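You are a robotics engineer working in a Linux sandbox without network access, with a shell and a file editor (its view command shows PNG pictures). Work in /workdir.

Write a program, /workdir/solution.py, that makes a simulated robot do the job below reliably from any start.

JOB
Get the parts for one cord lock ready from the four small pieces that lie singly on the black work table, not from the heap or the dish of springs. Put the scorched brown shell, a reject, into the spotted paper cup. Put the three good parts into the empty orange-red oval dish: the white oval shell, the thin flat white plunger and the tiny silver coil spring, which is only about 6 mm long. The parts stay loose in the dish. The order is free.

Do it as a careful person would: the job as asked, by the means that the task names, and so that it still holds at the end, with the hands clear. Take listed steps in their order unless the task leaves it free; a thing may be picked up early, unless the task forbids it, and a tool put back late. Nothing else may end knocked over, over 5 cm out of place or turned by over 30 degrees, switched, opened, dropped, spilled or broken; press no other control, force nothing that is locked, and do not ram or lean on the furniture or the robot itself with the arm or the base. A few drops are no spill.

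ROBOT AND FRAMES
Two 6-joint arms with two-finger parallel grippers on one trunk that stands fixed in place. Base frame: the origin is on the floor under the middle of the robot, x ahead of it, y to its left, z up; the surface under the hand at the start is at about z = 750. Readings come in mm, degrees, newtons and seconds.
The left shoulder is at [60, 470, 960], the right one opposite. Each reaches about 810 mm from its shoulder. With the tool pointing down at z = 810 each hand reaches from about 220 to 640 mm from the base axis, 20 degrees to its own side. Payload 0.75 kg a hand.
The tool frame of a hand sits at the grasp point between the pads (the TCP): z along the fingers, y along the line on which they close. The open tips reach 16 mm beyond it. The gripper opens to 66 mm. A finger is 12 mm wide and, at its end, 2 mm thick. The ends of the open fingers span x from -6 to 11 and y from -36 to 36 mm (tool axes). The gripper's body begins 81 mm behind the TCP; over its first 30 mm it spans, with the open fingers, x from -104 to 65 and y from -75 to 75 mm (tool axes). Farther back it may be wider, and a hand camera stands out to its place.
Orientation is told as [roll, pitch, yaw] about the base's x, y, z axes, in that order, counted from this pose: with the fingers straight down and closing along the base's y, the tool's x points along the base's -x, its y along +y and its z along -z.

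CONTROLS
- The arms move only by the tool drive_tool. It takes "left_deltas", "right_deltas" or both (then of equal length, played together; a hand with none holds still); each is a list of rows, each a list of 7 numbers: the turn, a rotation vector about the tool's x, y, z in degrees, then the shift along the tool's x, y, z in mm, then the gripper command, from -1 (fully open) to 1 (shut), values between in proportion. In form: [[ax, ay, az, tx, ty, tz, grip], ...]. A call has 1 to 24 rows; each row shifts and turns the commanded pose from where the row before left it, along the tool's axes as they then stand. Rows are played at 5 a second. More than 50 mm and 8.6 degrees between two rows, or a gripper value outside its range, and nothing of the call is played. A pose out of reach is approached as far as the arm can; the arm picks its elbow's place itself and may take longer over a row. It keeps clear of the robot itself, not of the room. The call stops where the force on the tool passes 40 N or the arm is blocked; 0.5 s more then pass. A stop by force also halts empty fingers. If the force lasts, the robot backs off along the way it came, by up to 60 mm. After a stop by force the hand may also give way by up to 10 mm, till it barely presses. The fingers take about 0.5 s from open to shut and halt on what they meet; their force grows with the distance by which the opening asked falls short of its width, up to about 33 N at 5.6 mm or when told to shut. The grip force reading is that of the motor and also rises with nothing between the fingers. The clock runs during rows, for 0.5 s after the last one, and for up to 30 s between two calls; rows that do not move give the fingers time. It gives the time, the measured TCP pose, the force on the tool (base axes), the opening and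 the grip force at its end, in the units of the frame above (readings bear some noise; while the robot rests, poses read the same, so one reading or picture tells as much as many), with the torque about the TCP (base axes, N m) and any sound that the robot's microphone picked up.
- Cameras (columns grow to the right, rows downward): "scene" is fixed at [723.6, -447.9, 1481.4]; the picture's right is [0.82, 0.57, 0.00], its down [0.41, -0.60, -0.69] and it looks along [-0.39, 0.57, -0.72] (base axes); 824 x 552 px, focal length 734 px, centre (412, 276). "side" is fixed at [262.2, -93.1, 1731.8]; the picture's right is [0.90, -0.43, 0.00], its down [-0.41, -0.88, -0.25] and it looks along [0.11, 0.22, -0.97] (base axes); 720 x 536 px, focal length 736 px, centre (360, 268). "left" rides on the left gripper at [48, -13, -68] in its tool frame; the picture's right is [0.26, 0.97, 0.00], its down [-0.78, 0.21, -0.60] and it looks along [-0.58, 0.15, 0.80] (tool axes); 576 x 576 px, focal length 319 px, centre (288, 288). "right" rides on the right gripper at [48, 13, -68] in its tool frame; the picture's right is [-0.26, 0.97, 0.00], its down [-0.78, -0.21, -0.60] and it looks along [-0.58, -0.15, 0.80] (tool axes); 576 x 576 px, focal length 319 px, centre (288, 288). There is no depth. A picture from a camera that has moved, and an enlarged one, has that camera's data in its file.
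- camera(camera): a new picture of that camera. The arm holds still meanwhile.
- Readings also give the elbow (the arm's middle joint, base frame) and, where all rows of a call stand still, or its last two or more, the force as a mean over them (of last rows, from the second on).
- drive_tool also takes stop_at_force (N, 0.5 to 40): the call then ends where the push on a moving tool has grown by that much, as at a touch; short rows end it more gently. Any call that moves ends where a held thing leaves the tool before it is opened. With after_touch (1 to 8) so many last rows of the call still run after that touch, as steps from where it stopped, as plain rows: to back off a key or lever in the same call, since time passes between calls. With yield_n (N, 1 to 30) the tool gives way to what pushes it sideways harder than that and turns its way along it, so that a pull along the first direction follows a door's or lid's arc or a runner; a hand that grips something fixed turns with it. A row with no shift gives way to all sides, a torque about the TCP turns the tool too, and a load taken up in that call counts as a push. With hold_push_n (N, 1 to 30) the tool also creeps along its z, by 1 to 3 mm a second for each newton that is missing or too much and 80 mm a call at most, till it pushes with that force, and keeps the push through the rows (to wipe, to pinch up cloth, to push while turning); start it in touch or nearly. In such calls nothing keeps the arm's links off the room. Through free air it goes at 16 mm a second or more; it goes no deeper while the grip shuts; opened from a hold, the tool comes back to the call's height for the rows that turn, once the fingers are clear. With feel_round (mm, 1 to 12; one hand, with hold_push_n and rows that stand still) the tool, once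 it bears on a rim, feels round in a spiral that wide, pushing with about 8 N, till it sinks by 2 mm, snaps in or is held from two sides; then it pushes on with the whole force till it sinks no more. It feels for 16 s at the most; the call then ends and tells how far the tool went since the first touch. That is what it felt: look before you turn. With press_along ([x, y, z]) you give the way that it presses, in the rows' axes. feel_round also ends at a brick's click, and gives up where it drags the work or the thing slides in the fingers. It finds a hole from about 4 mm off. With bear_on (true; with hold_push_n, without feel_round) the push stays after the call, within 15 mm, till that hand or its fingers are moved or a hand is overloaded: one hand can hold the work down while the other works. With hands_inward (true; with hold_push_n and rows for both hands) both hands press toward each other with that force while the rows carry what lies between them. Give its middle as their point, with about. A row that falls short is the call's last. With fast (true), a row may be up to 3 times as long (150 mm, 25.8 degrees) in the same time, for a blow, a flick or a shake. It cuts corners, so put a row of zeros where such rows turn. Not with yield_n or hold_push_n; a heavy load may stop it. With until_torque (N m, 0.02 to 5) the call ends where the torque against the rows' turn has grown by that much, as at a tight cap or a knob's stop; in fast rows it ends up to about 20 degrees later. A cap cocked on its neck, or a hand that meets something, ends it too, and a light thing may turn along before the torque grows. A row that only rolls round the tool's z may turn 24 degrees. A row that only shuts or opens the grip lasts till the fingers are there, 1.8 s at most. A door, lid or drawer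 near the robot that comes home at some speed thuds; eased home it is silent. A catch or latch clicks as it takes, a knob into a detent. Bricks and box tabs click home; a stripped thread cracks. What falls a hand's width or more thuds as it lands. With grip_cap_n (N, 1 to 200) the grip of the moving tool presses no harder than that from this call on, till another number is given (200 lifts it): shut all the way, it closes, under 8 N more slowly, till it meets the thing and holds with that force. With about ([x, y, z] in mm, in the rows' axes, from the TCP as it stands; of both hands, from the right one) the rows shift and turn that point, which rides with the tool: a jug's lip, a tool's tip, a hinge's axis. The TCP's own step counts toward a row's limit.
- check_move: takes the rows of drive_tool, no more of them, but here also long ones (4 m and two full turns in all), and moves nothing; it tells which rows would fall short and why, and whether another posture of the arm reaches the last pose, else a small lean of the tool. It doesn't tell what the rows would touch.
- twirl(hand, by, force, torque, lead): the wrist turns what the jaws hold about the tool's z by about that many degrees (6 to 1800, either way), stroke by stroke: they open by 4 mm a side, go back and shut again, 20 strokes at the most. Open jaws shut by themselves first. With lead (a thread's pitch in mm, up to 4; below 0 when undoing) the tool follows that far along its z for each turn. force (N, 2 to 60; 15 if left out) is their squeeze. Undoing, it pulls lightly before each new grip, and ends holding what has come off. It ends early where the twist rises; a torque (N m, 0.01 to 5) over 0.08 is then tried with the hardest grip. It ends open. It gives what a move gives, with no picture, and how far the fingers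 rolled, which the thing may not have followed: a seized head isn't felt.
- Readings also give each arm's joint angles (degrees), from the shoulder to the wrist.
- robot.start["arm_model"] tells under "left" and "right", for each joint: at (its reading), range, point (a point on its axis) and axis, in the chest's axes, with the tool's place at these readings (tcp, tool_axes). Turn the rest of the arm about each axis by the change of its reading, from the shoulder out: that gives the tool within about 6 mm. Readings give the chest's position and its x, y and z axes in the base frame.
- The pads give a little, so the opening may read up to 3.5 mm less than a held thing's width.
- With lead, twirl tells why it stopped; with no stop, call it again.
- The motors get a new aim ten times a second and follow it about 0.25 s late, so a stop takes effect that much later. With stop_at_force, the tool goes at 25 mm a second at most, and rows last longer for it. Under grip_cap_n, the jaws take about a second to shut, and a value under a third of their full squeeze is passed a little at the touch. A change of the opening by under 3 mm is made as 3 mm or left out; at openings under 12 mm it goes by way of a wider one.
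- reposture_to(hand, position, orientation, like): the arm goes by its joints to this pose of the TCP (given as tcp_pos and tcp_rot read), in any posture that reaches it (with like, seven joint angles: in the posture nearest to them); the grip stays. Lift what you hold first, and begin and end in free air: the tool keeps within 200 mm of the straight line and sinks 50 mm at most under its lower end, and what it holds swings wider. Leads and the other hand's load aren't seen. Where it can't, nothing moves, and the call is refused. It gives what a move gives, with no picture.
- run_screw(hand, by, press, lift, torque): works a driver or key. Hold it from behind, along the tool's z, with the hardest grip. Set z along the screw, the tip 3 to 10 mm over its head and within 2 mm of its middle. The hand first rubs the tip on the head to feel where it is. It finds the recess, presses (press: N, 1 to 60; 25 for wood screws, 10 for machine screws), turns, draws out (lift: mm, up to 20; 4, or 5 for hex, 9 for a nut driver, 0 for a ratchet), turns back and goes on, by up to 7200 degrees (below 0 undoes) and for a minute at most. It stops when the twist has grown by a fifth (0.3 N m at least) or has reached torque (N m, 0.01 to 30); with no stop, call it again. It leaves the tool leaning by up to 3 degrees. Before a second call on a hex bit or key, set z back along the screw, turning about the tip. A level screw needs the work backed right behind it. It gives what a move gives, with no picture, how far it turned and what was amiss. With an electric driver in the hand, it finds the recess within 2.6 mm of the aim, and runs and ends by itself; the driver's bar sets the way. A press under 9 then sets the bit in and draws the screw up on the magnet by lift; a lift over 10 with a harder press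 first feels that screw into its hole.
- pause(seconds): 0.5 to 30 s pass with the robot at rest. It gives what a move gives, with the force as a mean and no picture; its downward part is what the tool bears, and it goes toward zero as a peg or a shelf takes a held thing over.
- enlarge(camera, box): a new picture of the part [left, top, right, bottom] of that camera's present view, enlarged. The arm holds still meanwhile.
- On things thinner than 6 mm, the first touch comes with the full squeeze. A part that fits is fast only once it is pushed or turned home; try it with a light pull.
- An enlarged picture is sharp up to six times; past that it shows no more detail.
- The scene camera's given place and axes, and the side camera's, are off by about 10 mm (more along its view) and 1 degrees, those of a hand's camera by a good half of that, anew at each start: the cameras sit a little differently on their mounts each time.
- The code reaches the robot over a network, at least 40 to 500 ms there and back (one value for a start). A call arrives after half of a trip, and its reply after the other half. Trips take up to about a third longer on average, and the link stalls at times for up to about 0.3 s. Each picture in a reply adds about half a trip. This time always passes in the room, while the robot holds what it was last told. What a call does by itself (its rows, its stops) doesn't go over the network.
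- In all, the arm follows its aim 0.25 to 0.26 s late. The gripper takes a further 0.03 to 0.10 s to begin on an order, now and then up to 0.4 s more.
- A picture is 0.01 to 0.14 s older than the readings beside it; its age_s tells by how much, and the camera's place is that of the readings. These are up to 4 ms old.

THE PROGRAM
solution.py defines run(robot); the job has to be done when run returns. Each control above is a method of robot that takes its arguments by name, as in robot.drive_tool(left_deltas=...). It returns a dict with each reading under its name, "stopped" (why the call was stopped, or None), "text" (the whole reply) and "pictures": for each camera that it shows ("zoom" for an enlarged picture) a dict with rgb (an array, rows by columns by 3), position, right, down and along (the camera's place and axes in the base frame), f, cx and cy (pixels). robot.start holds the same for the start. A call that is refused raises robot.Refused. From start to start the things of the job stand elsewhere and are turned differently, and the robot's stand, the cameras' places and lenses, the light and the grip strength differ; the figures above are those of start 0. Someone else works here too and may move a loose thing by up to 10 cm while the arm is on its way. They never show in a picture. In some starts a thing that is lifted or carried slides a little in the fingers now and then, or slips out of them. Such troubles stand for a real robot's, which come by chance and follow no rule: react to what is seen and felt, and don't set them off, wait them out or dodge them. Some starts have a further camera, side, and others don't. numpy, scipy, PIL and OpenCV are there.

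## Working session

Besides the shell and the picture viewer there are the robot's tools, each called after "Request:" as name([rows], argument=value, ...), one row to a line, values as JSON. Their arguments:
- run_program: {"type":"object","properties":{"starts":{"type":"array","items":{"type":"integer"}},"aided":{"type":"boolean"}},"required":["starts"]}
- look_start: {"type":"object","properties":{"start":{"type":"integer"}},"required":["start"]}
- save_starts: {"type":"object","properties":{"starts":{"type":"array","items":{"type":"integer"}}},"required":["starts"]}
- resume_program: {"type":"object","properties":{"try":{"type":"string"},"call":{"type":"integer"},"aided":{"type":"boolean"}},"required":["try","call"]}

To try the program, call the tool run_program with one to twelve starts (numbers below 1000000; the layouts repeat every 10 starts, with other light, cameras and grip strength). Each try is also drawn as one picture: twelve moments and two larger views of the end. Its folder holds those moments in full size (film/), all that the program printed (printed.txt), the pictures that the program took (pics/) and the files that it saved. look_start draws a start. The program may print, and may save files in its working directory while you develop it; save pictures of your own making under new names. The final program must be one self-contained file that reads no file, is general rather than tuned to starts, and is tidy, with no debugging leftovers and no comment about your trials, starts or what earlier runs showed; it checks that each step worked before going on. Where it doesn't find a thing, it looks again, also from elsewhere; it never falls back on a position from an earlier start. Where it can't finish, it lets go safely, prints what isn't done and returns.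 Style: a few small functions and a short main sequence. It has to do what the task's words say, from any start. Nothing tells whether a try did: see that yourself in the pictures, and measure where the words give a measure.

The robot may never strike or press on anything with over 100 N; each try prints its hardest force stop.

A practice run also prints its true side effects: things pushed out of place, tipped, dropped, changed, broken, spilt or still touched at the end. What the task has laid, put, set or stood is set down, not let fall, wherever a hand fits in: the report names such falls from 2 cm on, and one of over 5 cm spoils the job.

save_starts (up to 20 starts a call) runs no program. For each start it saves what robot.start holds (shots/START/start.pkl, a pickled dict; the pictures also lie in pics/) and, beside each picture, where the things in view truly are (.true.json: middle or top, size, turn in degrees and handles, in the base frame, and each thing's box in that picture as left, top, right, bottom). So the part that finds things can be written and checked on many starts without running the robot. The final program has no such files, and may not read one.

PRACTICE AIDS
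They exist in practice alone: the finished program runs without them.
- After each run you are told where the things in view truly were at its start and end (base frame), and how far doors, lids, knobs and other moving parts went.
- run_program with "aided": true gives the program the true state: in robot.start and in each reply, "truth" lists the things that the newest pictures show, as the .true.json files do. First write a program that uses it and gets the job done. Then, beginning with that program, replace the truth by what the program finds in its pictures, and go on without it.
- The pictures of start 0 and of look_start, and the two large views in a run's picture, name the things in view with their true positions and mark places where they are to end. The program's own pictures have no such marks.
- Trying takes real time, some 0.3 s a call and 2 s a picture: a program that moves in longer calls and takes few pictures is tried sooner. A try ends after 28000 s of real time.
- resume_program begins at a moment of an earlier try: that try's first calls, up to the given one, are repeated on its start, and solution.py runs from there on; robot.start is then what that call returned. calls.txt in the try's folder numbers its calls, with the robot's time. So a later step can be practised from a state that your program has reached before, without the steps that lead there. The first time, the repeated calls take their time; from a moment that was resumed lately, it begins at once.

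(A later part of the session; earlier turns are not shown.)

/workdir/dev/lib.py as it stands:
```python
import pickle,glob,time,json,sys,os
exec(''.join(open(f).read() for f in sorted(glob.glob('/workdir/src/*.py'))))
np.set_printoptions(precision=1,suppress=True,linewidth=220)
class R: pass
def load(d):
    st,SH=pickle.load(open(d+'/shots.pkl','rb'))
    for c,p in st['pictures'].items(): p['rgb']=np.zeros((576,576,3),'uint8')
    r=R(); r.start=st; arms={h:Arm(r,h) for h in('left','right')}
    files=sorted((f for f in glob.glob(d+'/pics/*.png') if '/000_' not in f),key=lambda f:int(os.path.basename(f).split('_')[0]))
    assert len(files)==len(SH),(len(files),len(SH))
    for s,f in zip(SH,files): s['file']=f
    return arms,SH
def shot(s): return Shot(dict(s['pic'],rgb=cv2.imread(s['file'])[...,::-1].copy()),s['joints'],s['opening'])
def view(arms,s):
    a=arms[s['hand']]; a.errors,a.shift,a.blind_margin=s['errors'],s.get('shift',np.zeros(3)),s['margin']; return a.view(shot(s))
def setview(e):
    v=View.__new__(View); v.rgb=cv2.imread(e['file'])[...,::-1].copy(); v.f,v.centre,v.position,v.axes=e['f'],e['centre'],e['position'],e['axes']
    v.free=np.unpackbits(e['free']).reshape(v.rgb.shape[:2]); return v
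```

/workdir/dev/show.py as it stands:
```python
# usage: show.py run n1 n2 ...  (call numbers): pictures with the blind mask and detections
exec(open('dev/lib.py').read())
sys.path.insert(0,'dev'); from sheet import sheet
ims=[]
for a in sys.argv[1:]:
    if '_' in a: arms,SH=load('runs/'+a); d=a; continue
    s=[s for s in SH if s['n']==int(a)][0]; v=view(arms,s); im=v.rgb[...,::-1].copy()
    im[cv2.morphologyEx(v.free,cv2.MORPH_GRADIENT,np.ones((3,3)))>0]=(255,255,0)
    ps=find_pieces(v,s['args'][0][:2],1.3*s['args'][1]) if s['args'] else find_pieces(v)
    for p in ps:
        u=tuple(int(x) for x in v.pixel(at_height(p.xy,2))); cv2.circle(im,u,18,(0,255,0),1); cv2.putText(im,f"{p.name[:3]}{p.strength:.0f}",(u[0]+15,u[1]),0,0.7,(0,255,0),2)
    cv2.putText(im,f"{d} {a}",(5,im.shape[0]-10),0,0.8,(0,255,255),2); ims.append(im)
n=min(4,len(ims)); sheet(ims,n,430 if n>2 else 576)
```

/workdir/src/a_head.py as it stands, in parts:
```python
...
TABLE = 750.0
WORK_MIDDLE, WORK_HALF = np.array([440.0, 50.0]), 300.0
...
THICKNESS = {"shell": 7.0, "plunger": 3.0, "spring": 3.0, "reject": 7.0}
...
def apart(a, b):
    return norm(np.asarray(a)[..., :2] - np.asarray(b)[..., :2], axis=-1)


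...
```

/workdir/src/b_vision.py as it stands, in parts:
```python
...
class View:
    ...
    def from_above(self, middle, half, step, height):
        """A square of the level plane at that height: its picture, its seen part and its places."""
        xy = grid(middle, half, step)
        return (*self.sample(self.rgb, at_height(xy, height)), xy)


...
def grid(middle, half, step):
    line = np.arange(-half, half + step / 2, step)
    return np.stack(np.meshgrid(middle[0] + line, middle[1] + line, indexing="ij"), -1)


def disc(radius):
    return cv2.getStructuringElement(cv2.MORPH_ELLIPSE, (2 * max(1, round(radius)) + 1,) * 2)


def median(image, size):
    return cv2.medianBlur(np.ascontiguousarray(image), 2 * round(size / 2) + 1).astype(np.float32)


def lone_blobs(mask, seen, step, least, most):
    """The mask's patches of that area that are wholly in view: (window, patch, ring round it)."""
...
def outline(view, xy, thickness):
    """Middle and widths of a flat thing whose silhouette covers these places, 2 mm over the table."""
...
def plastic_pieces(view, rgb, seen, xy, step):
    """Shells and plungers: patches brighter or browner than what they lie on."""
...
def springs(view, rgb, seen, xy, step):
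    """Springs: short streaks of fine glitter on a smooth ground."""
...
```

View /workdir/pics/v.png

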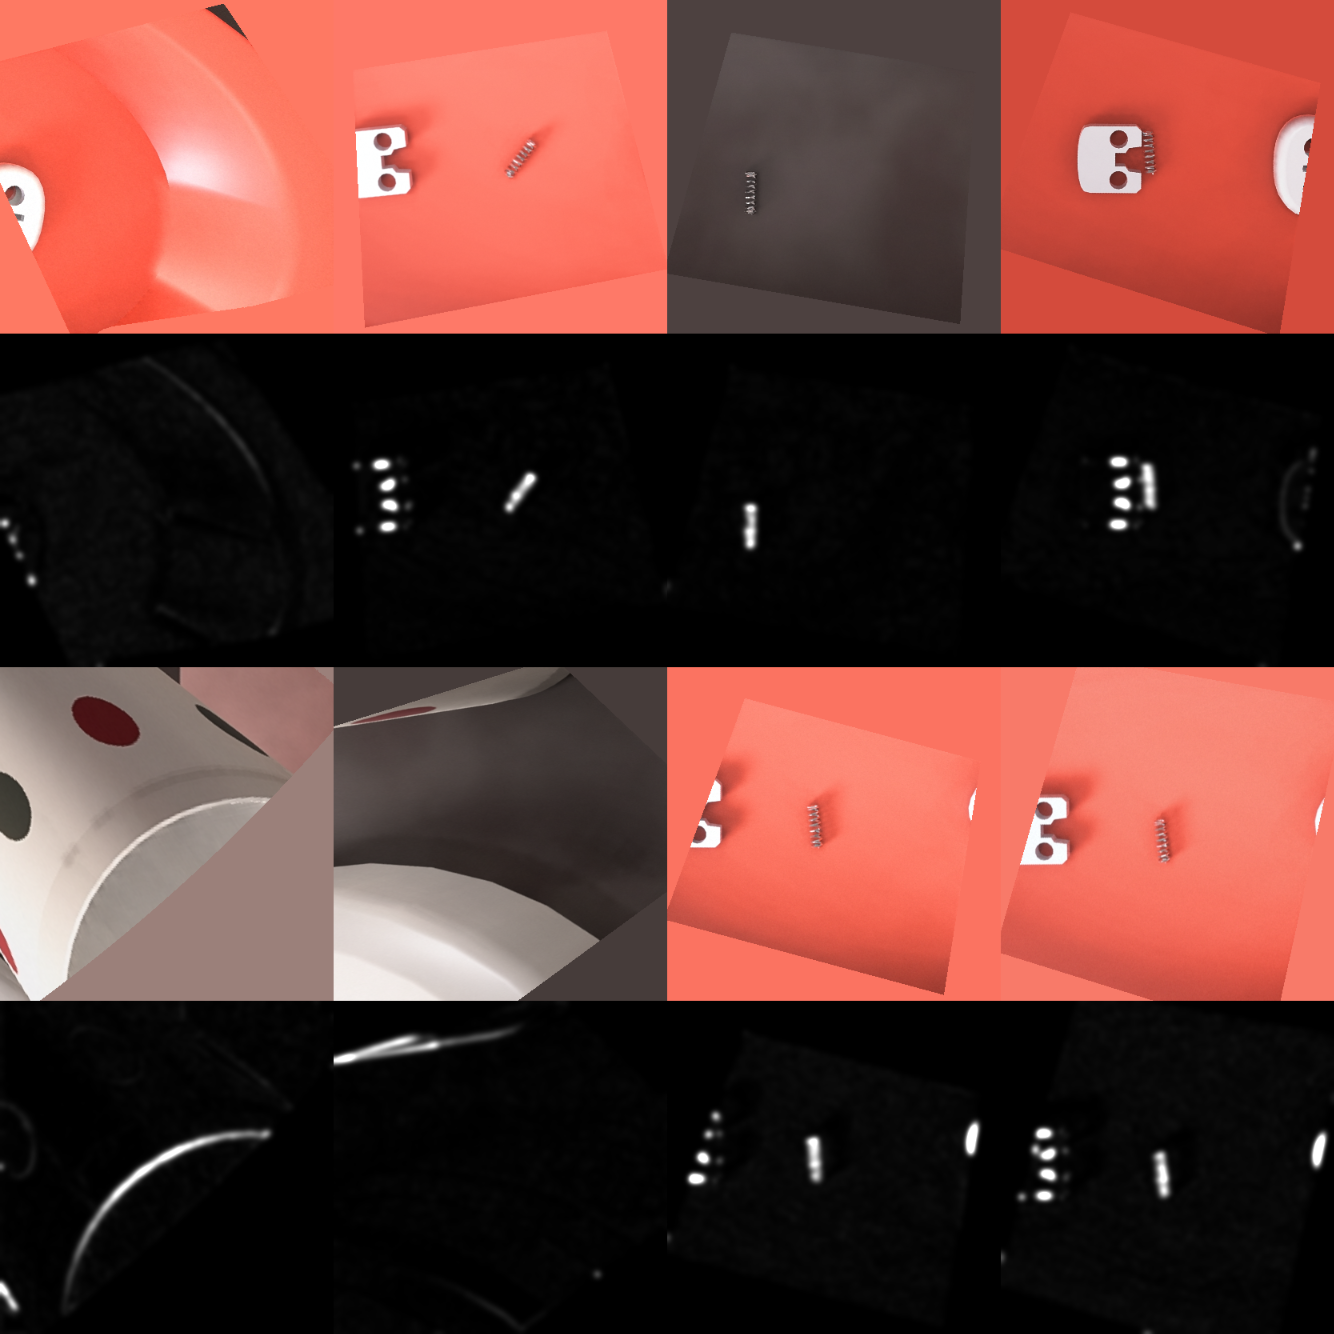

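```bash
cd /workdir && cat > dev/spr.py <<'E'
def cand(view, rgb, seen, xy, step):
    blue = cv2.GaussianBlur(np.ascontiguousarray(rgb[..., 2]), (0, 0), 0.7)
    wires, gaps = (cv2.GaussianBlur(cv2.morphologyEx(blue, op, disc(4)).astype(np.float32), (0, 0), 0.7 / step) for op in (cv2.MORPH_TOPHAT, cv2.MORPH_BLACKHAT))
    base=np.median(wires[seen])
    glitter = wires
    for window, patch, ring in lone_blobs((glitter > TH + 1.5*base) & seen, seen, step, 6, 110):
        strength = np.percentile(glitter[window][patch], 90)
        core = patch & (glitter[window] > 0.4 * strength)
        middle, widths = outline(view, xy[window][core], THICKNESS["spring"])
        calm = np.percentile(glitter[window][ring], 90)
        yield middle, np.array([widths.min(), widths.max(), strength, calm, np.median(gaps[window][core]), base, np.median(rgb[window][ring][:,2])])
E
cat > dev/t25.py <<'E'
exec(open('dev/lib.py').read()); exec(open('dev/spr.py').read())
R=pickle.load(open('dev/zoom.pkl','rb')); TH=float(sys.argv[1])
T=[];F=[];M=[]
for r in R:
    v=type('V',(),dict(position=r['pos']))
    seen=np.unpackbits(r['seen'])[:r['rgb'].shape[0]**2].reshape(r['rgb'].shape[:2])>0; xy=grid(r['mid'],41.6,0.2)
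    t=r['truth'].get('spring'); hit=False
    for m,f in cand(v,r['rgb'],seen,xy,0.2):
        if not(f[1]>6.5 and f[1]<17 and f[0]<6): continue
        near=t is not None and apart(m,t)<22 and all(apart(m,t)<apart(m,r['truth'][k])+8 for k in('plunger','shell'))
        (T if near else F).append((r['run'],r['n'],m,f)); hit|=near
    if t is not None and not hit and apart(t,r['mid'])<22 and t[2]<765: M.append((r['run'],r['n']))
for L in (T,F): print(len(L),*np.percentile([r[3] for r in L],[0,2,10,50,90,98,100],axis=0).T,sep='\n  ')
print('miss',M)
for r in sorted(F,key=lambda r:-r[3][4])[:25]: print(*r)
print()
for r in sorted(T,key=lambda r:r[3][4])[:12]: print(*r)
E
python3 dev/t25.py 7
```

```text
251
  [1.1 2.2 2.4 2.8 3.1 3.2 3.3]
  [ 6.7  9.9 10.3 10.7 11.  11.2 13.1]
  [12.1 24.7 27.4 34.1 41.4 49.6 53.4]
  [ 0.4  0.4  0.5  1.   1.6 11.7 19.4]
  [ 0.5 11.1 14.4 20.7 25.6 28.7 31.8]
  [0.2 0.2 0.3 0.8 1.3 1.4 1.4]
  [ 55.  61.  67.  81. 106. 129. 167.]
267
  [-0.8 -0.1  0.7  2.1  4.3  5.5  5.8]
  [ 6.5  6.6  6.8  8.8 12.7 15.3 17. ]
  [ 9.1 12.2 14.9 25.4 44.8 48.2 70.7]
  [0.6 0.8 1.3 2.5 4.4 5.3 8.1]
  [ 0.1  0.2  0.2  0.6  7.9 22.6 40.1]
  [0.2 0.3 0.4 0.8 1.3 1.4 1.4]
  [ 47.  51.  60.  76. 105. 150. 246.]
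miss [('012_start31', 301), ('012_start32', 505), ('014_start43', 207)]
012_start31 398 [ 668.7 -116.6] [  3.7   9.8  46.1   8.1  40.1   1.4 218. ]
012_start31 413 [659.5 -88.4] [  4.2  11.   30.9   3.5  30.5   1.1 160. ]
012_start31 417 [658.1 -79.9] [  4.4  10.2  28.4   4.2  27.3   1.4 146. ]
012_start31 417 [658.6 -61.1] [  4.2   7.2  24.2   3.6  25.8   1.4 151. ]
012_start31 413 [659.9 -69.5] [  3.9   7.9  22.8   3.2  23.5   1.1 145. ]
012_start31 398 [669.6 -98.5] [  4.    8.9  26.3   5.7  23.2   1.4 165. ]
012_start36 191 [561.6 146.3] [ 2.1 12.9 38.9  1.5 21.3  1.  51. ]
014_start59 990 [542.8  -7.8] [ 4.7  6.6 39.7  2.1 18.1  0.9 73. ]
014_start59 1036 [543.2  -7.6] [ 4.9  6.7 37.2  1.8 16.8  0.9 75. ]
014_start59 1006 [544.4  -8.3] [ 4.5  8.9 25.3  2.1 10.6  0.9 75. ]
014_start59 1029 [544.9  -7.7] [ 4.4  7.6 25.5  2.  10.3  0.9 82.5]
012_start10 210 [547.8  30.4] [ 4.4  6.6 17.8  2.5  9.9  0.5 86. ]
011_start20 215 [543.9  24.2] [ 0.2  7.5 15.5  2.7  9.7  0.4 82. ]
010_start19 249 [597.6 113.1] [ 3.6  7.9 15.5  2.4  9.5  0.9 92. ]
011_start10 607 [547.1  29.9] [ 4.   6.7 19.4  2.8  9.3  0.5 88. ]
011_start21 218 [500.8  75.4] [ 4.3  7.2 22.4  6.3  9.2  0.3 84. ]
014_start52 209 [496.7 137. ] [ 3.7  8.8 23.6  3.3  8.9  0.8 76. ]
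009_start8 240 [510.   68.5] [ 3.7  6.7 18.9  2.4  8.8  0.9 75. ]
010_start19 258 [602.2 107. ] [  3.5   7.6  20.8   2.9   8.7   0.7 118. ]
012_start10 215 [549.5  29.3] [ 4.3  6.8 18.6  2.4  8.6  0.5 87. ]
011_start10 612 [549.3  28.3] [ 3.5  6.8 19.1  2.8  8.5  0.5 85. ]
014_start79 217 [546.2  20.5] [-0.3  6.6 12.2  2.6  8.4  0.9 56. ]
014_start59 969 [544.3 -10.6] [ 4.2  9.3 25.8  1.9  8.3  0.8 81. ]
014_start67 216 [554.2  24.9] [-0.1  6.8 16.5  2.7  8.3  1.1 75. ]
014_start59 228 [215.6 208.6] [-0.8 11.5 15.8  4.4  8.1  1.2 69. ]

012_start31 292 [316.6 -74.5] [ 1.1  6.7 12.1  3.   0.5  1.2 68. ]
012_start31 316 [327.2 -81.8] [ 2.5 11.2 44.   5.9  0.5  1.3 93. ]
012_start31 297 [327.2 -82. ] [ 2.5 11.2 45.5  6.2  0.6  1.4 92. ]
012_start31 311 [316.8 -74.7] [ 1.2  6.7 12.5  3.   0.6  1.2 71. ]
012_start31 320 [328.7 -83.4] [ 2.5 13.1 47.   5.3  0.6  1.3 86. ]
014_start59 852 [426.3 -87.8] [  2.5  11.   24.7   1.3  11.1   0.9 104. ]
012_start31 292 [337.1 -78.4] [ 2.8 11.2 30.2  4.2 11.9  1.2 73. ]
014_start48 276 [342.2 -24.6] [ 2.8 10.9 24.1  1.6 12.1  1.2 74. ]
011_start14 269 [427.6  30.2] [ 3.2 11.  26.3  1.1 12.3  0.9 75. ]
014_start48 272 [342.1 -24.4] [ 3.1 10.9 21.9  1.6 12.4  1.3 70. ]
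011_start14 195 [427.2  30.1] [ 3.3 10.7 27.9  1.1 12.5  0.9 77. ]
012_start37 407 [431.2 -35.7] [ 2.2 10.8 29.1  0.4 12.5  0.2 55. ]
```

```bash
cd /workdir && sed -i 's/    glitter = wires/    glitter = np.minimum(wires,1.5*gaps) if step<0.3 else wires/' dev/spr.py && python3 dev/t25.py 6 | awk 'NR<32 || NR>42'
cat > dev/t26.py <<'E'
exec(open('dev/lib.py').read()); exec(open('dev/spr.py').read()); TH=6
rows=[]
for d in sorted(glob.glob('runs/01[1-4]*'))[int(sys.argv[1])::2]:
    arms,SH=load(d); fin={s['hand']:s for s in SH}
    for s in SH[:70]:
        if s['args'] or s['opening']<60: continue
        s=dict(s,errors=fin[s['hand']]['errors'],shift=fin[s['hand']]['shift'],margin=1.2)
        v=view(arms,s); rgb,seen,xy=v.from_above(WORK_MIDDLE,WORK_HALF,0.5,2)
        seen &= apart(xy, v.position) < 1.3 * (v.position[2] - TABLE) + 100
        rgb[~seen]=np.median(rgb[seen],0)
        t=s['truth'].get('spring'); pl=list(plastic_pieces(v,rgb,seen,xy,0.5))
        vis=False
        if t is not None:
            i=((t[:2]-xy[0,0])/0.5).astype(int); vis=seen[i[0]-40:i[0]+40,i[1]-40:i[1]+40].all()
        old=[p.xy for p in springs(v,rgb,seen,xy,0.5)]
        rows.append((d[5:],s['n'],t,vis,[(m,f) for m,f in cand(v,rgb,seen,xy,0.5) if all(apart(m,p.xy)>16 for p in pl)],old))
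pickle.dump(rows,open(f'dev/w{sys.argv[1]}.pkl','wb'))
E
(export OMP_NUM_THREADS=1; timeout 500 python3 dev/t26.py 0 & timeout 500 python3 dev/t26.py 1; wait)
```

```text
247
  [1.8 2.1 2.4 2.8 3.1 3.3 3.4]
  [ 8.6  8.8  9.1  9.8 10.8 11.  11.8]
  [20.8 22.3 25.7 31.8 39.5 45.7 48.5]
  [0.3 0.4 0.4 1.  1.6 2.  3.5]
  [11.1 12.7 15.3 21.7 27.  29.8 35.3]
  [0.2 0.2 0.3 0.7 1.2 1.4 1.4]
  [ 55.   60.9  67.   81.  106.  129.2 167. ]
77
  [-0.8 -0.7 -0.4  0.9  4.4  4.5  5.8]
  [ 6.5  6.6  6.8  8.  11.4 15.7 16.2]
  [ 9.1  9.5 10.4 14.3 22.1 31.4 42. ]
  [0.6 1.1 1.4 2.3 3.8 4.9 8. ]
  [ 5.4  5.8  6.6  9.3 18.1 28.9 40.2]
  [0.3 0.3 0.4 0.8 1.3 1.4 1.4]
  [ 39.   47.   53.6  73.  122.8 195.1 253. ]
miss [('012_start32', 505)]
012_start31 398 [ 668.7 -116.6] [  3.9  10.   42.    8.   40.2   1.4 218. ]
012_start31 413 [659.5 -88.4] [  4.4  11.   29.8   3.7  30.5   1.1 159. ]
012_start31 417 [658.1 -79.9] [  4.4  10.2  28.    4.5  27.3   1.4 147. ]
012_start36 191 [561.9 146.7] [ 1.5 13.3 30.6  1.5 27.1  1.  52. ]
012_start31 417 [658.6 -61.1] [  4.4   7.3  23.2   3.3  25.6   1.4 151. ]
012_start31 398 [669.3 -98.8] [  4.2   9.9  24.2   5.1  23.8   1.4 165. ]
012_start31 413 [659.9 -69.5] [  4.    7.9  21.8   3.   23.4   1.1 145. ]
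014_start43 587 [566.4 233.5] [  1.4  15.9  32.3   0.6  21.7   0.4 253. ]
014_start59 969 [544.5  -9.8] [ 3.3  8.  22.6  1.3 15.8  0.8 83. ]
014_start59 681 [730.1  17.9] [ 1.1  7.2 15.4  1.4 14.5  1.  96. ]
014_start43 324 [ 671.3 -240.7] [ 0.3 12.  14.2  2.  13.   0.6 97. ]
012_start10 266 [673.6  65.9] [ 4.5  7.9 17.   1.8 13.   0.6 96. ]
012_start10 327 [674.1  65.4] [ 3.3  7.9 17.4  1.7 12.5  0.5 96. ]
012_start10 306 [674.3  65.3] [ 3.5  7.9 17.6  1.7 12.3  0.5 93. ]

014_start59 852 [426.4 -87.5] [  2.3  11.1  21.5   1.3  11.1   0.9 104. ]
014_start48 276 [342.3 -24.6] [ 3.  10.9 21.2  1.5 12.   1.2 74. ]
012_start37 398 [433.5 -36.9] [ 2.7 11.  22.3  0.4 12.3  0.3 79. ]
011_start14 195 [427.3  30.2] [ 3.4 10.5 21.2  1.1 12.4  0.9 77. ]
012_start31 292 [337.3 -78.2] [ 2.8  9.6 24.   1.7 12.5  1.2 73. ]
011_start14 269 [427.5  30.4] [ 3.2  9.6 21.8  1.1 12.7  0.9 75. ]
014_start59 803 [426.1 -87.3] [  2.4  10.8  23.6   1.3  12.7   0.9 103. ]
009_start1 187 [366.4 -80.1] [ 2.7  9.8 20.8  0.6 13.1  0.4 58. ]
012_start37 394 [433.4 -36.7] [ 2.5 11.  24.1  0.4 13.1  0.2 85. ]
014_start59 215 [429.  -84.3] [ 3.4 10.8 27.1  1.4 13.5  1.1 99. ]
012_start37 407 [431.2 -35.3] [ 2.1  9.3 26.5  0.3 13.7  0.2 55. ]
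012_start37 415 [431.1 -36. ] [ 2.4  9.8 26.4  0.5 13.8  0.4 59. ]
```

```bash
cd /workdir && cat > dev/t27.py <<'E'
import pickle,numpy as np
np.set_printoptions(precision=1,suppress=True,linewidth=200)
R=pickle.load(open('dev/w0.pkl','rb'))+pickle.load(open('dev/w1.pkl','rb'))
ap=lambda a,b:np.linalg.norm(a[:2]-b[:2])
T=[];F=[]
for d,n,t,vis,c,old in R:
    for m,f in c:
        if f[1]<17 and f[1]>5: (T if t is not None and ap(m,t)<20 else F).append(np.r_[f,f[2]/f[3]])
for L in (T,F): print(len(L),*np.percentile(L,[0,2,10,50,90,98,100],axis=0).T,sep='\n  ')
def ev(ok):
    nv=hit=top=oh=nf=0;miss=[]
    for d,n,t,vis,c,old in R:
        c=sorted([x for x in c if ok(x[1])],key=lambda x:-x[1][2]/x[1][3])
        nf+=sum(t is None or ap(m,t)>20 for m,f in c)
        if vis:
            nv+=1; k=[i for i,(m,f) in enumerate(c) if ap(m,t)<20]; hit+=bool(k); top+=bool(k) and k[0]<3; oh+=any(ap(m,t)<20 for m in old)
            if not k: miss.append((d,n))
    print('vis',nv,'hit',hit,'top3',top,'old',oh,'false',nf,'old false',sum(t is None or ap(m,t)>20 for d,n,t,vis,c,old in R for m in old),len(R),miss[:12])
ev(lambda f:1.6<f[0]<3.7 and 8<f[1]<13 and f[2]>5*f[3])
ev(lambda f:1.6<f[0]<4.2 and 8<f[1]<13 and f[2]>5*f[3])
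ev(lambda f:1.6<f[0]<3.7 and 8<f[1]<13 and f[2]>4*f[3])
ev(lambda f:1.6<f[0]<5 and 7<f[1]<13 and f[2]>4*f[3])
E
python3 dev/t27.py; python3 dev/show.py 012_start32 505 012_start36 191
```

```text
258
  [1.3 2.1 2.3 2.8 3.4 3.8 4.3]
  [ 5.   5.7  7.  10.6 11.6 12.1 12.4]
  [10.8 18.  24.2 42.6 60.5 69.1 77.6]
  [ 0.4  0.6  0.8  1.4  2.4  3.  16.3]
  [0.2 0.7 1.5 3.2 6.6 8.7 9.9]
  [0.1 0.1 0.2 0.4 0.9 0.9 1.1]
  [ 41.   50.   57.   83.  125.  138.9 164. ]
  [ 2.   7.5 13.6 30.5 62.4 75.  92.1]
9489
  [-2.5 -0.7  0.2  1.8  4.4  7.3 10.6]
  [ 5.   5.1  5.7  9.1 13.5 16.1 17. ]
  [  6.7   7.6   8.7  14.8  49.9  75.6 133.8]
  [ 0.2  0.8  1.3  3.   6.1  9.3 29.7]
  [ 0.   0.   0.   0.4  7.5 18.6 56.2]
  [0.1 0.1 0.2 0.5 0.9 1.  1.3]
  [ 14.   40.   67.8 140.  228.  252.  255. ]
  [  0.3   1.3   2.    5.5  22.9  51.2 177.3]
vis 246 hit 141 top3 141 old 185 false 1765 old false 263 1104 [('011_start14', 194), ('011_start14', 264), ('011_start17', 271), ('011_start17', 275), ('011_start17', 279), ('011_start21', 205), ('011_start21', 265), ('011_start21', 268), ('011_start21', 272), ('011_start21', 276), ('011_start23', 266), ('011_start23', 270)]
vis 246 hit 147 top3 147 old 185 false 1836 old false 263 1104 [('011_start14', 194), ('011_start14', 264), ('011_start17', 271), ('011_start17', 275), ('011_start17', 279), ('011_start21', 205), ('011_start21', 265), ('011_start21', 268), ('011_start21', 272), ('011_start21', 276), ('011_start23', 266), ('011_start23', 270)]
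vis 246 hit 141 top3 141 old 185 false 1892 old false 263 1104 [('011_start14', 194), ('011_start14', 264), ('011_start17', 271), ('011_start17', 275), ('011_start17', 279), ('011_start21', 205), ('011_start21', 265), ('011_start21', 268), ('011_start21', 272), ('011_start21', 276), ('011_start23', 266), ('011_start23', 270)]
vis 246 hit 168 top3 168 old 185 false 2359 old false 263 1104 [('011_start14', 264), ('011_start17', 279), ('011_start21', 205), ('011_start21', 265), ('011_start21', 268), ('011_start21', 272), ('011_start21', 276), ('011_start23', 266), ('011_start23', 270), ('011_start23', 274), ('011_start26', 273), ('011_start26', 277)]
```

View /workdir/pics/v.png

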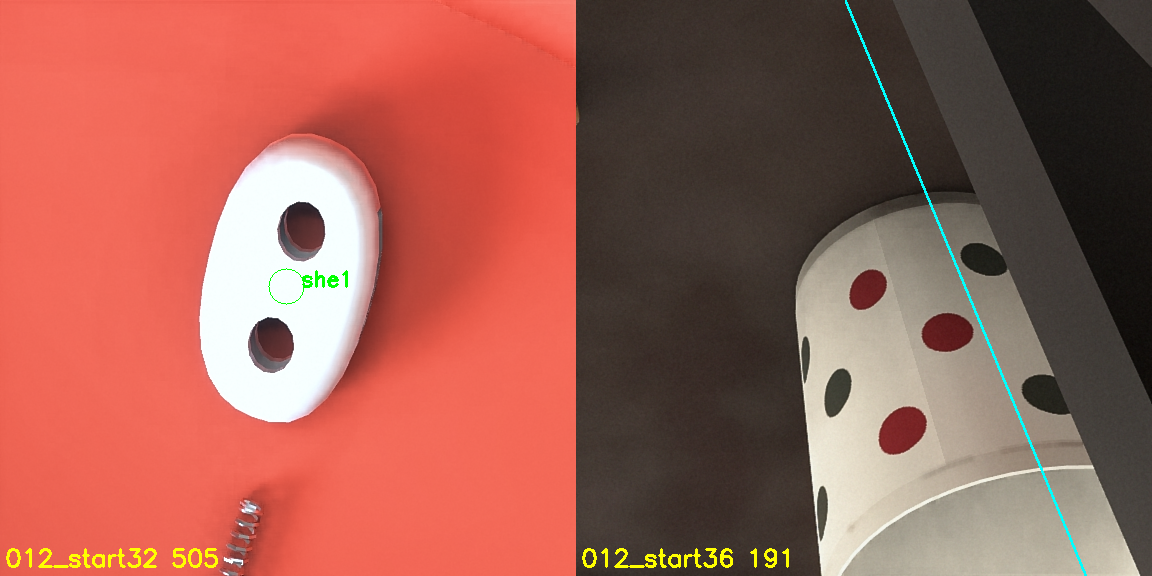

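```bash
cd /workdir && for k in 2 3; do sed -i "s/np.minimum(wires,[0-9.]*\*gaps)/np.minimum(wires,$k*gaps)/" dev/spr.py; python3 dev/t25.py 6 | awk 'NR<=4 || NR==9 || (NR>16 && NR<30)'; done; grep -n 'errors\|calibrate\|take_stock\|   [a-z]*\[' runs/014_start43/log.txt | head -20 | cut -c1-170; awk '$1>=108 && $1<=151' runs/014_start43/log.txt | cut -c1-170 | tail -42
```

```text
247
  [1.9 2.1 2.4 2.8 3.1 3.3 3.4]
  [ 8.9  9.2  9.6 10.3 10.8 11.1 12.2]
  [21.7 24.2 26.5 33.  40.1 49.  53. ]
116
miss [('012_start32', 505)]
012_start31 398 [ 668.7 -116.6] [  3.7   9.9  44.4   8.   40.2   1.4 218. ]
012_start31 413 [659.5 -88.4] [  4.2  11.   30.5   3.7  30.5   1.1 159. ]
012_start31 417 [658.1 -79.9] [  4.4  10.2  28.1   4.5  27.3   1.4 147. ]
012_start36 191 [561.8 146.6] [ 1.6 13.3 32.8  1.5 25.9  1.  52. ]
012_start31 417 [658.6 -61.1] [  4.2   7.3  23.8   3.3  25.8   1.4 151. ]
012_start31 398 [669.3 -98.8] [  4.2   9.9  24.6   5.1  23.8   1.4 165. ]
012_start31 413 [659.9 -69.5] [  3.9   7.9  22.4   3.   23.5   1.1 145. ]
014_start43 587 [566.5 233.5] [  1.5  15.9  33.6   0.6  18.    0.4 252. ]
014_start59 969 [544.5  -9.9] [ 3.3  8.1 23.3  1.4 13.8  0.8 83. ]
014_start59 681 [730.   17.9] [ 1.3  7.4 16.3  1.5 13.8  1.  88. ]
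012_start36 241 [489.1  90.9] [ 3.3  6.9 24.9  2.7 13.6  0.7 80. ]
012_start10 266 [673.7  65.8] [ 4.7  8.1 18.   1.9 12.6  0.6 96. ]
247
  [2.1 2.2 2.4 2.8 3.1 3.3 3.4]
  [ 9.5  9.6 10.2 10.6 10.9 11.1 12.7]
  [22.6 24.9 27.1 33.5 40.6 49.7 53.7]
146
miss [('012_start32', 505)]
012_start31 398 [ 668.7 -116.6] [  3.7   9.9  45.5   8.   40.    1.4 218. ]
012_start31 413 [659.5 -88.4] [  4.2  11.   30.5   3.7  30.5   1.1 159. ]
012_start31 417 [658.1 -79.9] [  4.4  10.2  28.1   4.5  27.3   1.4 147. ]
012_start31 417 [658.6 -61.1] [  4.2   7.3  23.8   3.3  25.8   1.4 151. ]
012_start31 398 [669.3 -98.7] [  4.1   9.7  25.5   5.1  23.7   1.4 165. ]
012_start36 191 [561.7 146.5] [ 1.8 13.2 35.   1.5 23.7  1.  52. ]
012_start31 413 [659.9 -69.5] [  3.9   7.9  22.4   3.   23.5   1.1 145. ]
014_start43 587 [566.5 233.3] [  1.6  16.   35.9   0.7  14.7   0.4 251. ]
014_start59 681 [730.  18.] [ 1.5  7.5 16.6  1.6 13.3  1.  80. ]
012_start36 241 [489.2  90.8] [ 3.4  7.4 24.1  3.3 12.4  0.7 81. ]
014_start59 836 [729.3  17.9] [ 1.3  6.6 15.7  1.9 12.3  1.  75. ]
012_start10 266 [673.8  65.6] [ 4.9  8.2 18.8  2.  11.9  0.6 96. ]
17:16 21s fit_errors right dish[377. -22.] 92 s0.58 err[-3. -2.] 45 -> dish[385.2 -31.2] 89.63301034741532 s0.91 err[  5.2 -11.2] cpu0.1
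18:16 21s   errors [-3.7  3.4 -4.  -0.3 -0.2 -0.1 -0.  -0.3 -0.2 -1.4 -0.4  1.6]
19:16 21s fit_errors right dish[385.2 -31.2] 89.63301034741532 s0.91 err[  5.2 -11.2] 15 -> dish[389.4 -31.7] 89.16479892209135 s1.00 err[  9.4 -11.7] cpu0.1
20:16 21s   errors [-4.8  4.5 -5.6 -0.4 -0.2 -0.   0.  -0.  -0.2 -2.  -0.9  1.9]
21:16 21s fit_errors right dish[389.4 -31.7] 89.16479892209135 s1.00 err[  9.4 -11.7] 5 -> dish[389.7 -31.5] 89.43563140320403 s1.00 err[  9.7 -11.5] cpu0.1
22:16 21s   errors [-6.7  6.3 -7.7 -0.4  0.2  0.3 -0.   0.2 -0.1 -2.  -1.3  1.8]
27:19 26s fit_errors right dish[389.7 -31.5] 89.43563140320403 s1.00 err[  9.7 -11.5] 5 -> dish[390. -31.] 89.31952216498344 s0.98 err[ 10. -11.] cpu0.1
28:19 26s   errors [-4.8  4.  -5.8 -0.5 -0.3  0.3 -0.   0.1 -0.5 -2.  -0.8  1.6]
29:19 26s calibrate right ->  cpu2.1
46:35 50s fit_errors left dish[368. -25.] 92 s0.68 err[-12.  -5.] 45 -> dish[383.6  -5.3] 90.64338809045164 s0.95 err[ 3.6 14.7] cpu0.1
47:35 50s   errors [-0.3  0.6  0.5 -0.1 -0.   0.  -0.   0.1  0.  -3.6  0.5 -0.7]
48:35 50s fit_errors left dish[383.6  -5.3] 90.64338809045164 s0.95 err[ 3.6 14.7] 15 -> dish[386.7  -4.7] 91.01608855338472 s0.99 err[ 6.7 15.3] cpu0.1
49:35 50s   errors [-0.1  0.8 -0.9 -0.4  0.   0.  -0.   0.3  0.  -4.   0.2 -0.5]
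50:35 50s fit_errors left dish[386.7  -4.7] 91.01608855338472 s0.99 err[ 6.7 15.3] 5 -> dish[385.7  -4.8] 90.88787148243736 s0.99 err[ 5.7 15.2] cpu0.1
51:35 50s   errors [ 0.7  1.3 -4.  -0.8 -0.2 -0.1 -0.   0.7  0.1 -3.9 -0.1 -0.6]
56:38 55s fit_errors left dish[385.7  -4.8] 90.88787148243736 s0.99 err[ 5.7 15.2] 5 -> dish[389.   -5.4] 91.20433505368284 s0.94 err[ 9.  14.6] cpu0.1
57:38 55s   errors [-2.4 -1.   2.2 -0.3  0.8 -0.4 -0.   0.2 -0.4 -4.1  0.4 -1.2]
58:38 55s calibrate left ->  cpu2.0
60:38 55s take_stock ->  cpu11.3
61:38 55s    dish[389.   -5.4] 91.20433505368284 s0.94 err[ 9.  14.6]
121 140s take right plunger -> None cpu0.0
121 140s plan_release right plunger 14.6 -> plan right c0.5 tip[393.3 -37.  754. ] aim[0. 0. 0.] o23.6 cpu0.1
122 142s TRUTH plunger [239. -58. 792.] -> [382. -28. 815.]
122 142s     step r to [393.3 -37.  794. ] [0. 0. 0.] err [ 1.6  2.3 20.8] [ 1.3  1.4 -1.1] h64.5 f [-12.6 -17.7   0.8] w14.6
123 143s     step r to [393.3 -37.  794. ] [0. 0. 0.] err [ 1.2 -0.3  0.1] [-0.1 -0.3  0. ] h44.0 f [-13.7 -18.3   1.6] w14.6
124 143s     shot r 27
124 143s dish_unmoved dish[392.  -1.] 92 s0.84 err[11. 16.] -> True cpu0.0
125 144s     step r to [393.3 -37.  785.1] [0. 0. 0.] err [2.9 2.3 4. ] [ 0.3  0.4 -0.1] h39.0 f [2.7 3.4 4.9] w14.6
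126 144s     step r to [393.3 -37.  780.1] [0. 0. 0.] err [ 0.6 -0.5  0.1] [-0.  -0.   0.1] h30.3 f [3.4 3.9 5.3] w14.6
127 145s     step r to [393.3 -37.  771.5] [0. 0. 0.] err [ 0.5 -0.6 -1.1] [-0.  -0.   0.2] h20.4 f [1.6 1.2 5.8] w14.6
128 146s     step r to [393.3 -37.  765. ] [0. 0. 0.] err [ 0.7 -0.   0.4] [0.1 0.1 0.1] h15.3 f [3.6 3.6 4.4] w14.6
129 147s     step r to [393.3 -37.  761.6] [0. 0. 0.] err [0.1 0.4 0.5] [0.  0.1 0.3] h12.0 f [2.9 3.8 5.2] w14.6
130 148s     step r to [393.3 -37.  759.4] [0. 0. 0.] err [-0.7  0.  -0.2] [ 0.1 -0.1 -0.2] h9.1 f [1.8 1.4 4.1] w14.6
131 148s     step r to [393.3 -37.  756.6] [0. 0. 0.] err [-2.2 -0.3 -0.5] [-0.3 -0.2 -0.2] h6.0 f [-13.5 -17.    5.9] w14.6
132 150s     open r 23.6 -> 23.8 0.0 h6.0
140 157s     lift [2.  1.8 5.1] 8 push-7.6
140 157s put_in_dish right plunger -> True cpu0.2
141 158s     step r to [393. -35. 865.] [0.1 0.4 0.1] err [-1.3 -2.2 -1.4] [ 0.  -0.2 -0.3] h113.5 f [-0.6 -1.  -7.7] w23.8
142 160s     open r 66.0 -> 66.1 0.1 h113.6
143 161s     step r to [378.3 -18.8 918.8] [8. 6. 0.] err [1.9 0.8 4.7] [-0.2  0.3 -0.2] h168.9 f [15.9 21.4  2.5] w66.1
144 161s     shot r 28
144 161s spot right dish -> dish[392. -28.] 88 s0.88 err[ 11. -12.] cpu0.2
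145 163s     open r 66.0 -> 66.1 0.1 h169.1
146 164s     step r to [390.1 -45.8 919.4] [4. 6. 0.] err [0.1 1.8 0.3] [ 0.3 -0.  -0.3] h165.6 f [14.  18.9 -1.1] w66.1
147 164s     shot r 29
147 164s spot right dish -> dish[392. -28.] 88 s0.83 err[ 11. -12.] cpu0.2
147 164s look_into dish ->  cpu0.5
148 164s     shot r 30 [393. -35. 752.] 32
148 164s close_look right plunger -> plunger[389.9 -38.9] w16.2@90/20.9 s1.0 err[10.9 -9.9] cpu0.0
148 164s in_place plunger -> True cpu0.5
148 164s settle plunger -> True cpu3.0
149 165s     open r 66.0 -> 66.1 0.0 h165.5
150 166s     step r to [390.1 -45.8 919.4] [4. 6. 0.] err [-0.4  0.5  0.1] [0.2 0.  0.1] h165.4 f [14.2 19.  -0.6] w66.1
151 166s     shot r 31
151 166s spot right dish -> dish[392. -28.] 88 s0.83 err[ 11. -12.] cpu0.2
151 166s look_into dish ->  cpu0.2
151 166s in_place spring -> False cpu0.2
151 166s plan_grasp right spring -> plan right c2.3 tip[246.8  61.7 750. ] aim[0. 0. 6.] o18.4 cpu0.3
151 166s plan_release right spring 17 -> plan right c41.2 tip[392. -28. 754.] aim[4. 0. 0.] o26.0 cpu0.1
151 166s plan_grasp left spring -> plan left c1.0 tip[246.8  61.7 750. ] aim[0. 0. 6.] o18.4 cpu0.3
151 166s plan_release left spring 17 -> plan left c43.3 tip[392. -28. 754.] aim[  8.   -8.9 -48. ] o26.0 cpu0.1
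151 166s plan_grasp right spring -> plan right c2.3 tip[246.8  61.7 750. ] aim[0. 0. 6.] o18.4 cpu0.3
```

```bash
cd /workdir && awk '$1>=238 && $1<=400' runs/014_start59/log.txt | grep -v 'lift\|shot' | cut -c1-175 | awk '!/step/ || ($1>335 && $1<356)' | head -90
```

```text
238 278s     open l 66.0 -> 66.0 0.0 h176.4
240 281s spot left dish -> dish[425. -76.] 92 s0.93 err[-5. -6.] cpu0.2
240 281s look_into dish ->  cpu0.2
241 281s close_look left spring -> spring[428.3 -84.7] w4.6@99/12.1 s25.1 err[-0.7 -7.7] cpu0.0
241 281s in_place spring -> True cpu0.3
241 281s settle spring -> True cpu7.1
242 282s     open l 66.0 -> 66.0 0.0 h155.2
244 287s find_cup -> cup[610.7  34.4]  s1.00 err[-6.3 -7.6] cpu0.6
244 287s spot left cup -> cup[610.7  34.4]  s1.00 err[-6.3 -7.6] cpu0.6
244 287s look_into cup ->  cpu0.6
244 287s brown_in_cup cup[610.7  34.4]  s1.00 err[-6.3 -7.6] -> False cpu0.0
244 287s in_place reject -> False cpu0.6
244 287s plan_grasp right reject -> plan right c20.1 tip[544.8  22.7 750. ] aim[13.  29.2 66. ] o33.2 cpu0.1
244 287s plan_release right reject 17 -> plan right c55.2 tip[613.2  36.7 821.3] aim[35.7 32.1 42. ] o22.0 cpu0.1
244 287s plan_grasp left reject -> plan left c23.0 tip[544.8  22.7 750. ] aim[ 22.7 -16.5 -36. ] o37.7 cpu0.2
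244 287s plan_release left reject 17 -> plan left c45.4 tip[615.7  30.8 815.9] aim[ 32.4 -23.5 -36. ] o22.0 cpu0.5
244 287s plan_grasp left reject -> plan left c23.0 tip[544.8  22.7 750. ] aim[ 22.7 -16.5 -36. ] o37.7 cpu0.2
245 292s TRUTH cup [617.  42. 788.] -> [695.   9. 788.]
245 292s     open l 37.7 -> 39.4 0.2 h135.5
249 299s find_cup 120 0.33 -> cup[708.7 110.6]  s0.63 err[ 13.7 101.6] cpu0.1
250 299s close_look left reject -> reject[546.2  21.1] w16.9@0/22.7 s1.0 err[-3.8 -8.9] cpu0.1
250 299s plan_grasp left reject -> plan left c18.8 tip[546.2  21.1 750. ] aim[ 22.7 -16.5 -36. ] o36.9 cpu0.2
251 301s     open l 36.9 -> 36.2 0.0 h113.2
255 304s close_look left reject -> reject[549.4  18.9] w17.3@177/22.5 s1.0 err[ -0.6 -11.1] cpu0.1
268 315s reach_for reject -> plan left c18.8 tip[546.2  21.1 750. ] aim[ 22.7 -16.5 -36. ] o36.9 cpu1.7
269 317s     open l 0.0 -> 19.9 9.5 h1.8
277 324s take left reject -> None cpu0.0
277 324s plan_turn reject plan left c18.8 tip[546.2  21.1 750. ] aim[ 22.7 -16.5 -36. ] o36.9 -> plan left c13.0 tip[514.4  52.9 750. ] aim[26.6  8.7 18. ] o36.9 cpu0.9
279 329s TRUTH reject [551.  30. 848.] -> [465.  39. 860.]
280 330s TRUTH reject [465.  39. 860.] -> [512.  58. 873.]
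296 343s     open l 36.9 -> 37.0 0.1 h3.6
306 352s     open l 66.0 -> 66.0 0.1 h112.0
308 356s find_cup -> cup[686.9   3. ]  s1.00 err[-8.1 -6. ] cpu0.6
308 356s spot left cup -> cup[686.9   3. ]  s1.00 err[-8.1 -6. ] cpu0.6
309 358s     open l 66.0 -> 66.0 0.1 h144.2
312 360s find_cup -> cup[688.4   2.7]  s0.85 err[-6.6 -6.3] cpu0.5
312 360s spot left cup -> cup[688.4   2.7]  s0.85 err[-6.6 -6.3] cpu0.5
312 360s look_into cup ->  cpu1.2
312 360s brown_in_cup cup[688.4   2.7]  s0.85 err[-6.6 -6.3] -> False cpu0.0
312 360s in_place reject -> False cpu1.2
313 362s     open l 66.0 -> 66.0 0.0 h117.7
318 369s close_look left reject -> reject[504.4  54.6] w17.0@54/23.3 s1.0 err[-6.6 -7.4] cpu0.0
318 369s spot left reject -> reject[504.4  54.6] w17.0@54/23.3 s1.0 err[-6.6 -7.4] cpu0.4
318 369s search reject -> None cpu0.4
318 369s plan_grasp right reject -> plan right c26.9 tip[504.4  54.6 750. ] aim[22.7 16.5 36. ] o37.0 cpu0.1
318 369s plan_release right reject 17 -> plan right cinf tip[688.4   2.7 825. ] aim[-1.9  3.   0.4] o22.0 cpu0.0
318 369s plan_grasp left reject -> plan left c2.8 tip[504.4  54.6 750. ] aim[ 12.9  -9.4 -36. ] o32.5 cpu0.3
318 369s plan_release left reject 17 -> plan left cinf tip[688.4   2.7 825. ] aim[ 14.   -7.9 -30.3] o22.0 cpu0.0
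319 374s plan_grasp right reject -> plan right c26.9 tip[504.4  54.6 750. ] aim[22.7 16.5 36. ] o37.0 cpu0.1
320 376s     open r 37.0 -> 38.6 0.1 h220.4
322 380s find_cup 120 0.33 -> cup[806.3  46.1]  s0.68 err[111.3  37.1] cpu0.1
323 380s close_look right reject -> reject[508.7  56.6] w17.5@54/23.7 s1.0 err[-2.3 -5.4] cpu0.0
323 380s plan_grasp right reject -> plan right c28.7 tip[508.7  56.6 750. ] aim[20.8 18.7 42. ] o37.5 cpu0.1
324 382s     open r 37.5 -> 38.6 0.1 h106.2
327 384s close_look right reject -> reject[508.2  58.6] w17.7@51/23.4 s1.0 err[-2.8 -3.4] cpu0.0
336 392s     step r to [508.2  58.6 751.7] [20.8 18.7 42. ] err [1.5 1.8 2.5] [0.5 0.5 0.1] h1.6 f [ 9.1 11.6  5.8] w38.6
337 393s     step r to [508.2  58.6 751.8] [20.8 18.7 42. ] err [1.4 1.8 2.5] [0.4 0.6 0.2] h1.5 f [14.  17.6  7.4] w38.6
338 393s     step r to [508.2  58.6 751.7] [20.8 18.7 42. ] err [1.5 1.7 2.5] [0.4 0.5 0.3] h1.6 f [0.7 1.4 5.2] w38.6
339 394s     step r to [508.2  58.6 751.8] [20.8 18.7 42. ] err [ 0.1 -0.2  2.4] [-0.2 -0.2  0.2] h1.6 f [-4.3 -6.2  6.6] w38.6
340 395s     step r to [508.2  58.6 751.7] [20.8 18.7 42. ] err [ 0.2 -0.2  2.5] [ 0.1 -0.  -0.2] h1.6 f [-16.  -21.8   7.8] w38.6
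341 396s     step r to [508.2  58.6 751.7] [20.8 18.7 42. ] err [ 0.4 -0.1  2.5] [ 0.1 -0.  -0.2] h1.6 f [10.2 13.3 10.5] w38.6
346 400s reach_for reject -> plan right c28.7 tip[508.7  56.6 750. ] aim[20.8 18.7 42. ] o37.5 cpu1.1
347 403s     open r 0.0 -> 21.4 7.9 h2.0
351 407s     step r to [508.1  58.6 794. ] [20.9 18.9 41.4] err [ -3.6  -5.6 -25.2] [-1.2 -1.7 -0.1] h16.3 f [ 2.5  2.2 -7.3] w21.1
352 408s STOPPED stopped in row 1 (right hand): the force on the tool passed its limit at 40 N (the readings are from after the stop); the commanded pose is now the measured o
352 408s take right reject TROUBLE the right arm was stopped: stopped in row 1 (right hand): the force on the tool passed its limit at 40 N (the readings are from after the st
353 409s TRUTH reject [509.  62. 798.] -> [491.  40. 774.]
353 409s     step r to [491.4  41.  794. ] [20.8 18.7 42. ] err [ -1.4  -3.1 -18.7] [-0.9 -1.2  0.1] h22.8 f [22.2 26.2 -6.6] w19.9
354 410s TRUTH reject [491.  40. 774.] -> [510.  64. 795.]
354 410s     step r to [508.7  56.6 767.7] [20.8 18.7 42. ] err [-0.1  4.7 28.2] [ 1.4  1.5 -0. ] h43.1 f [-22.1 -26.5   2.6] w19.9
355 411s     step r to [508.7  56.6 786.9] [20.8 18.7 42. ] err [ 1.   1.5 -1.1] [-0.1  0.5  0.1] h33.2 f [4.8 7.2 3. ] w19.7
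361 417s     open r 37.5 -> 37.4 0.1 h3.8
369 424s STOPPED stopped in row 1 (right hand): the force on the tool passed its limit at 40 N (the readings are from after the stop); the commanded pose is now the measured o
374 433s     open l 66.0 -> 66.0 0.1 h226.6
376 438s find_cup -> cup[688.5   1.6]  s0.82 err[-6.5 -7.4] cpu0.5
376 438s spot left cup -> cup[688.5   1.6]  s0.82 err[-6.5 -7.4] cpu0.5
376 438s look_into cup ->  cpu0.5
376 438s brown_in_cup cup[688.5   1.6]  s0.82 err[-6.5 -7.4] -> False cpu0.0
376 438s in_place reject -> False cpu0.5
377 440s     open l 66.0 -> 66.0 0.0 h113.1
381 446s close_look left reject -> reject[500.9  49.8] w16.9@63/23.5 s1.0 err[-7.1 -9.2] cpu0.0
381 446s spot left reject -> reject[500.9  49.8] w16.9@63/23.5 s1.0 err[-7.1 -9.2] cpu0.3
381 446s search reject -> None cpu0.3
381 446s plan_grasp right reject -> plan right c27.0 tip[500.9  49.8 750. ] aim[14.  24.2 60. ] o37.0 cpu0.1
381 446s plan_release right reject 17 -> plan right cinf tip[688.5   1.6 825. ] aim[-1.   4.5  0.7] o22.0 cpu0.0
381 446s plan_grasp left reject -> plan left c3.0 tip[500.9  49.8 750. ] aim[ 13.9  -8.  -30. ] o32.5 cpu0.3
381 446s plan_release left reject 17 -> plan left cinf tip[688.5   1.6 825. ] aim[  7.1  -9.8 -29. ] o22.0 cpu0.0
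382 450s plan_grasp right reject -> plan right c27.0 tip[500.9  49.8 750. ] aim[14.  24.2 60. ] o37.0 cpu0.1
383 452s     open r 37.0 -> 37.4 0.0 h223.6
385 456s find_cup 120 0.33 -> cup[692.   3.]  s1.00 err[-3. -6.] cpu0.1
```

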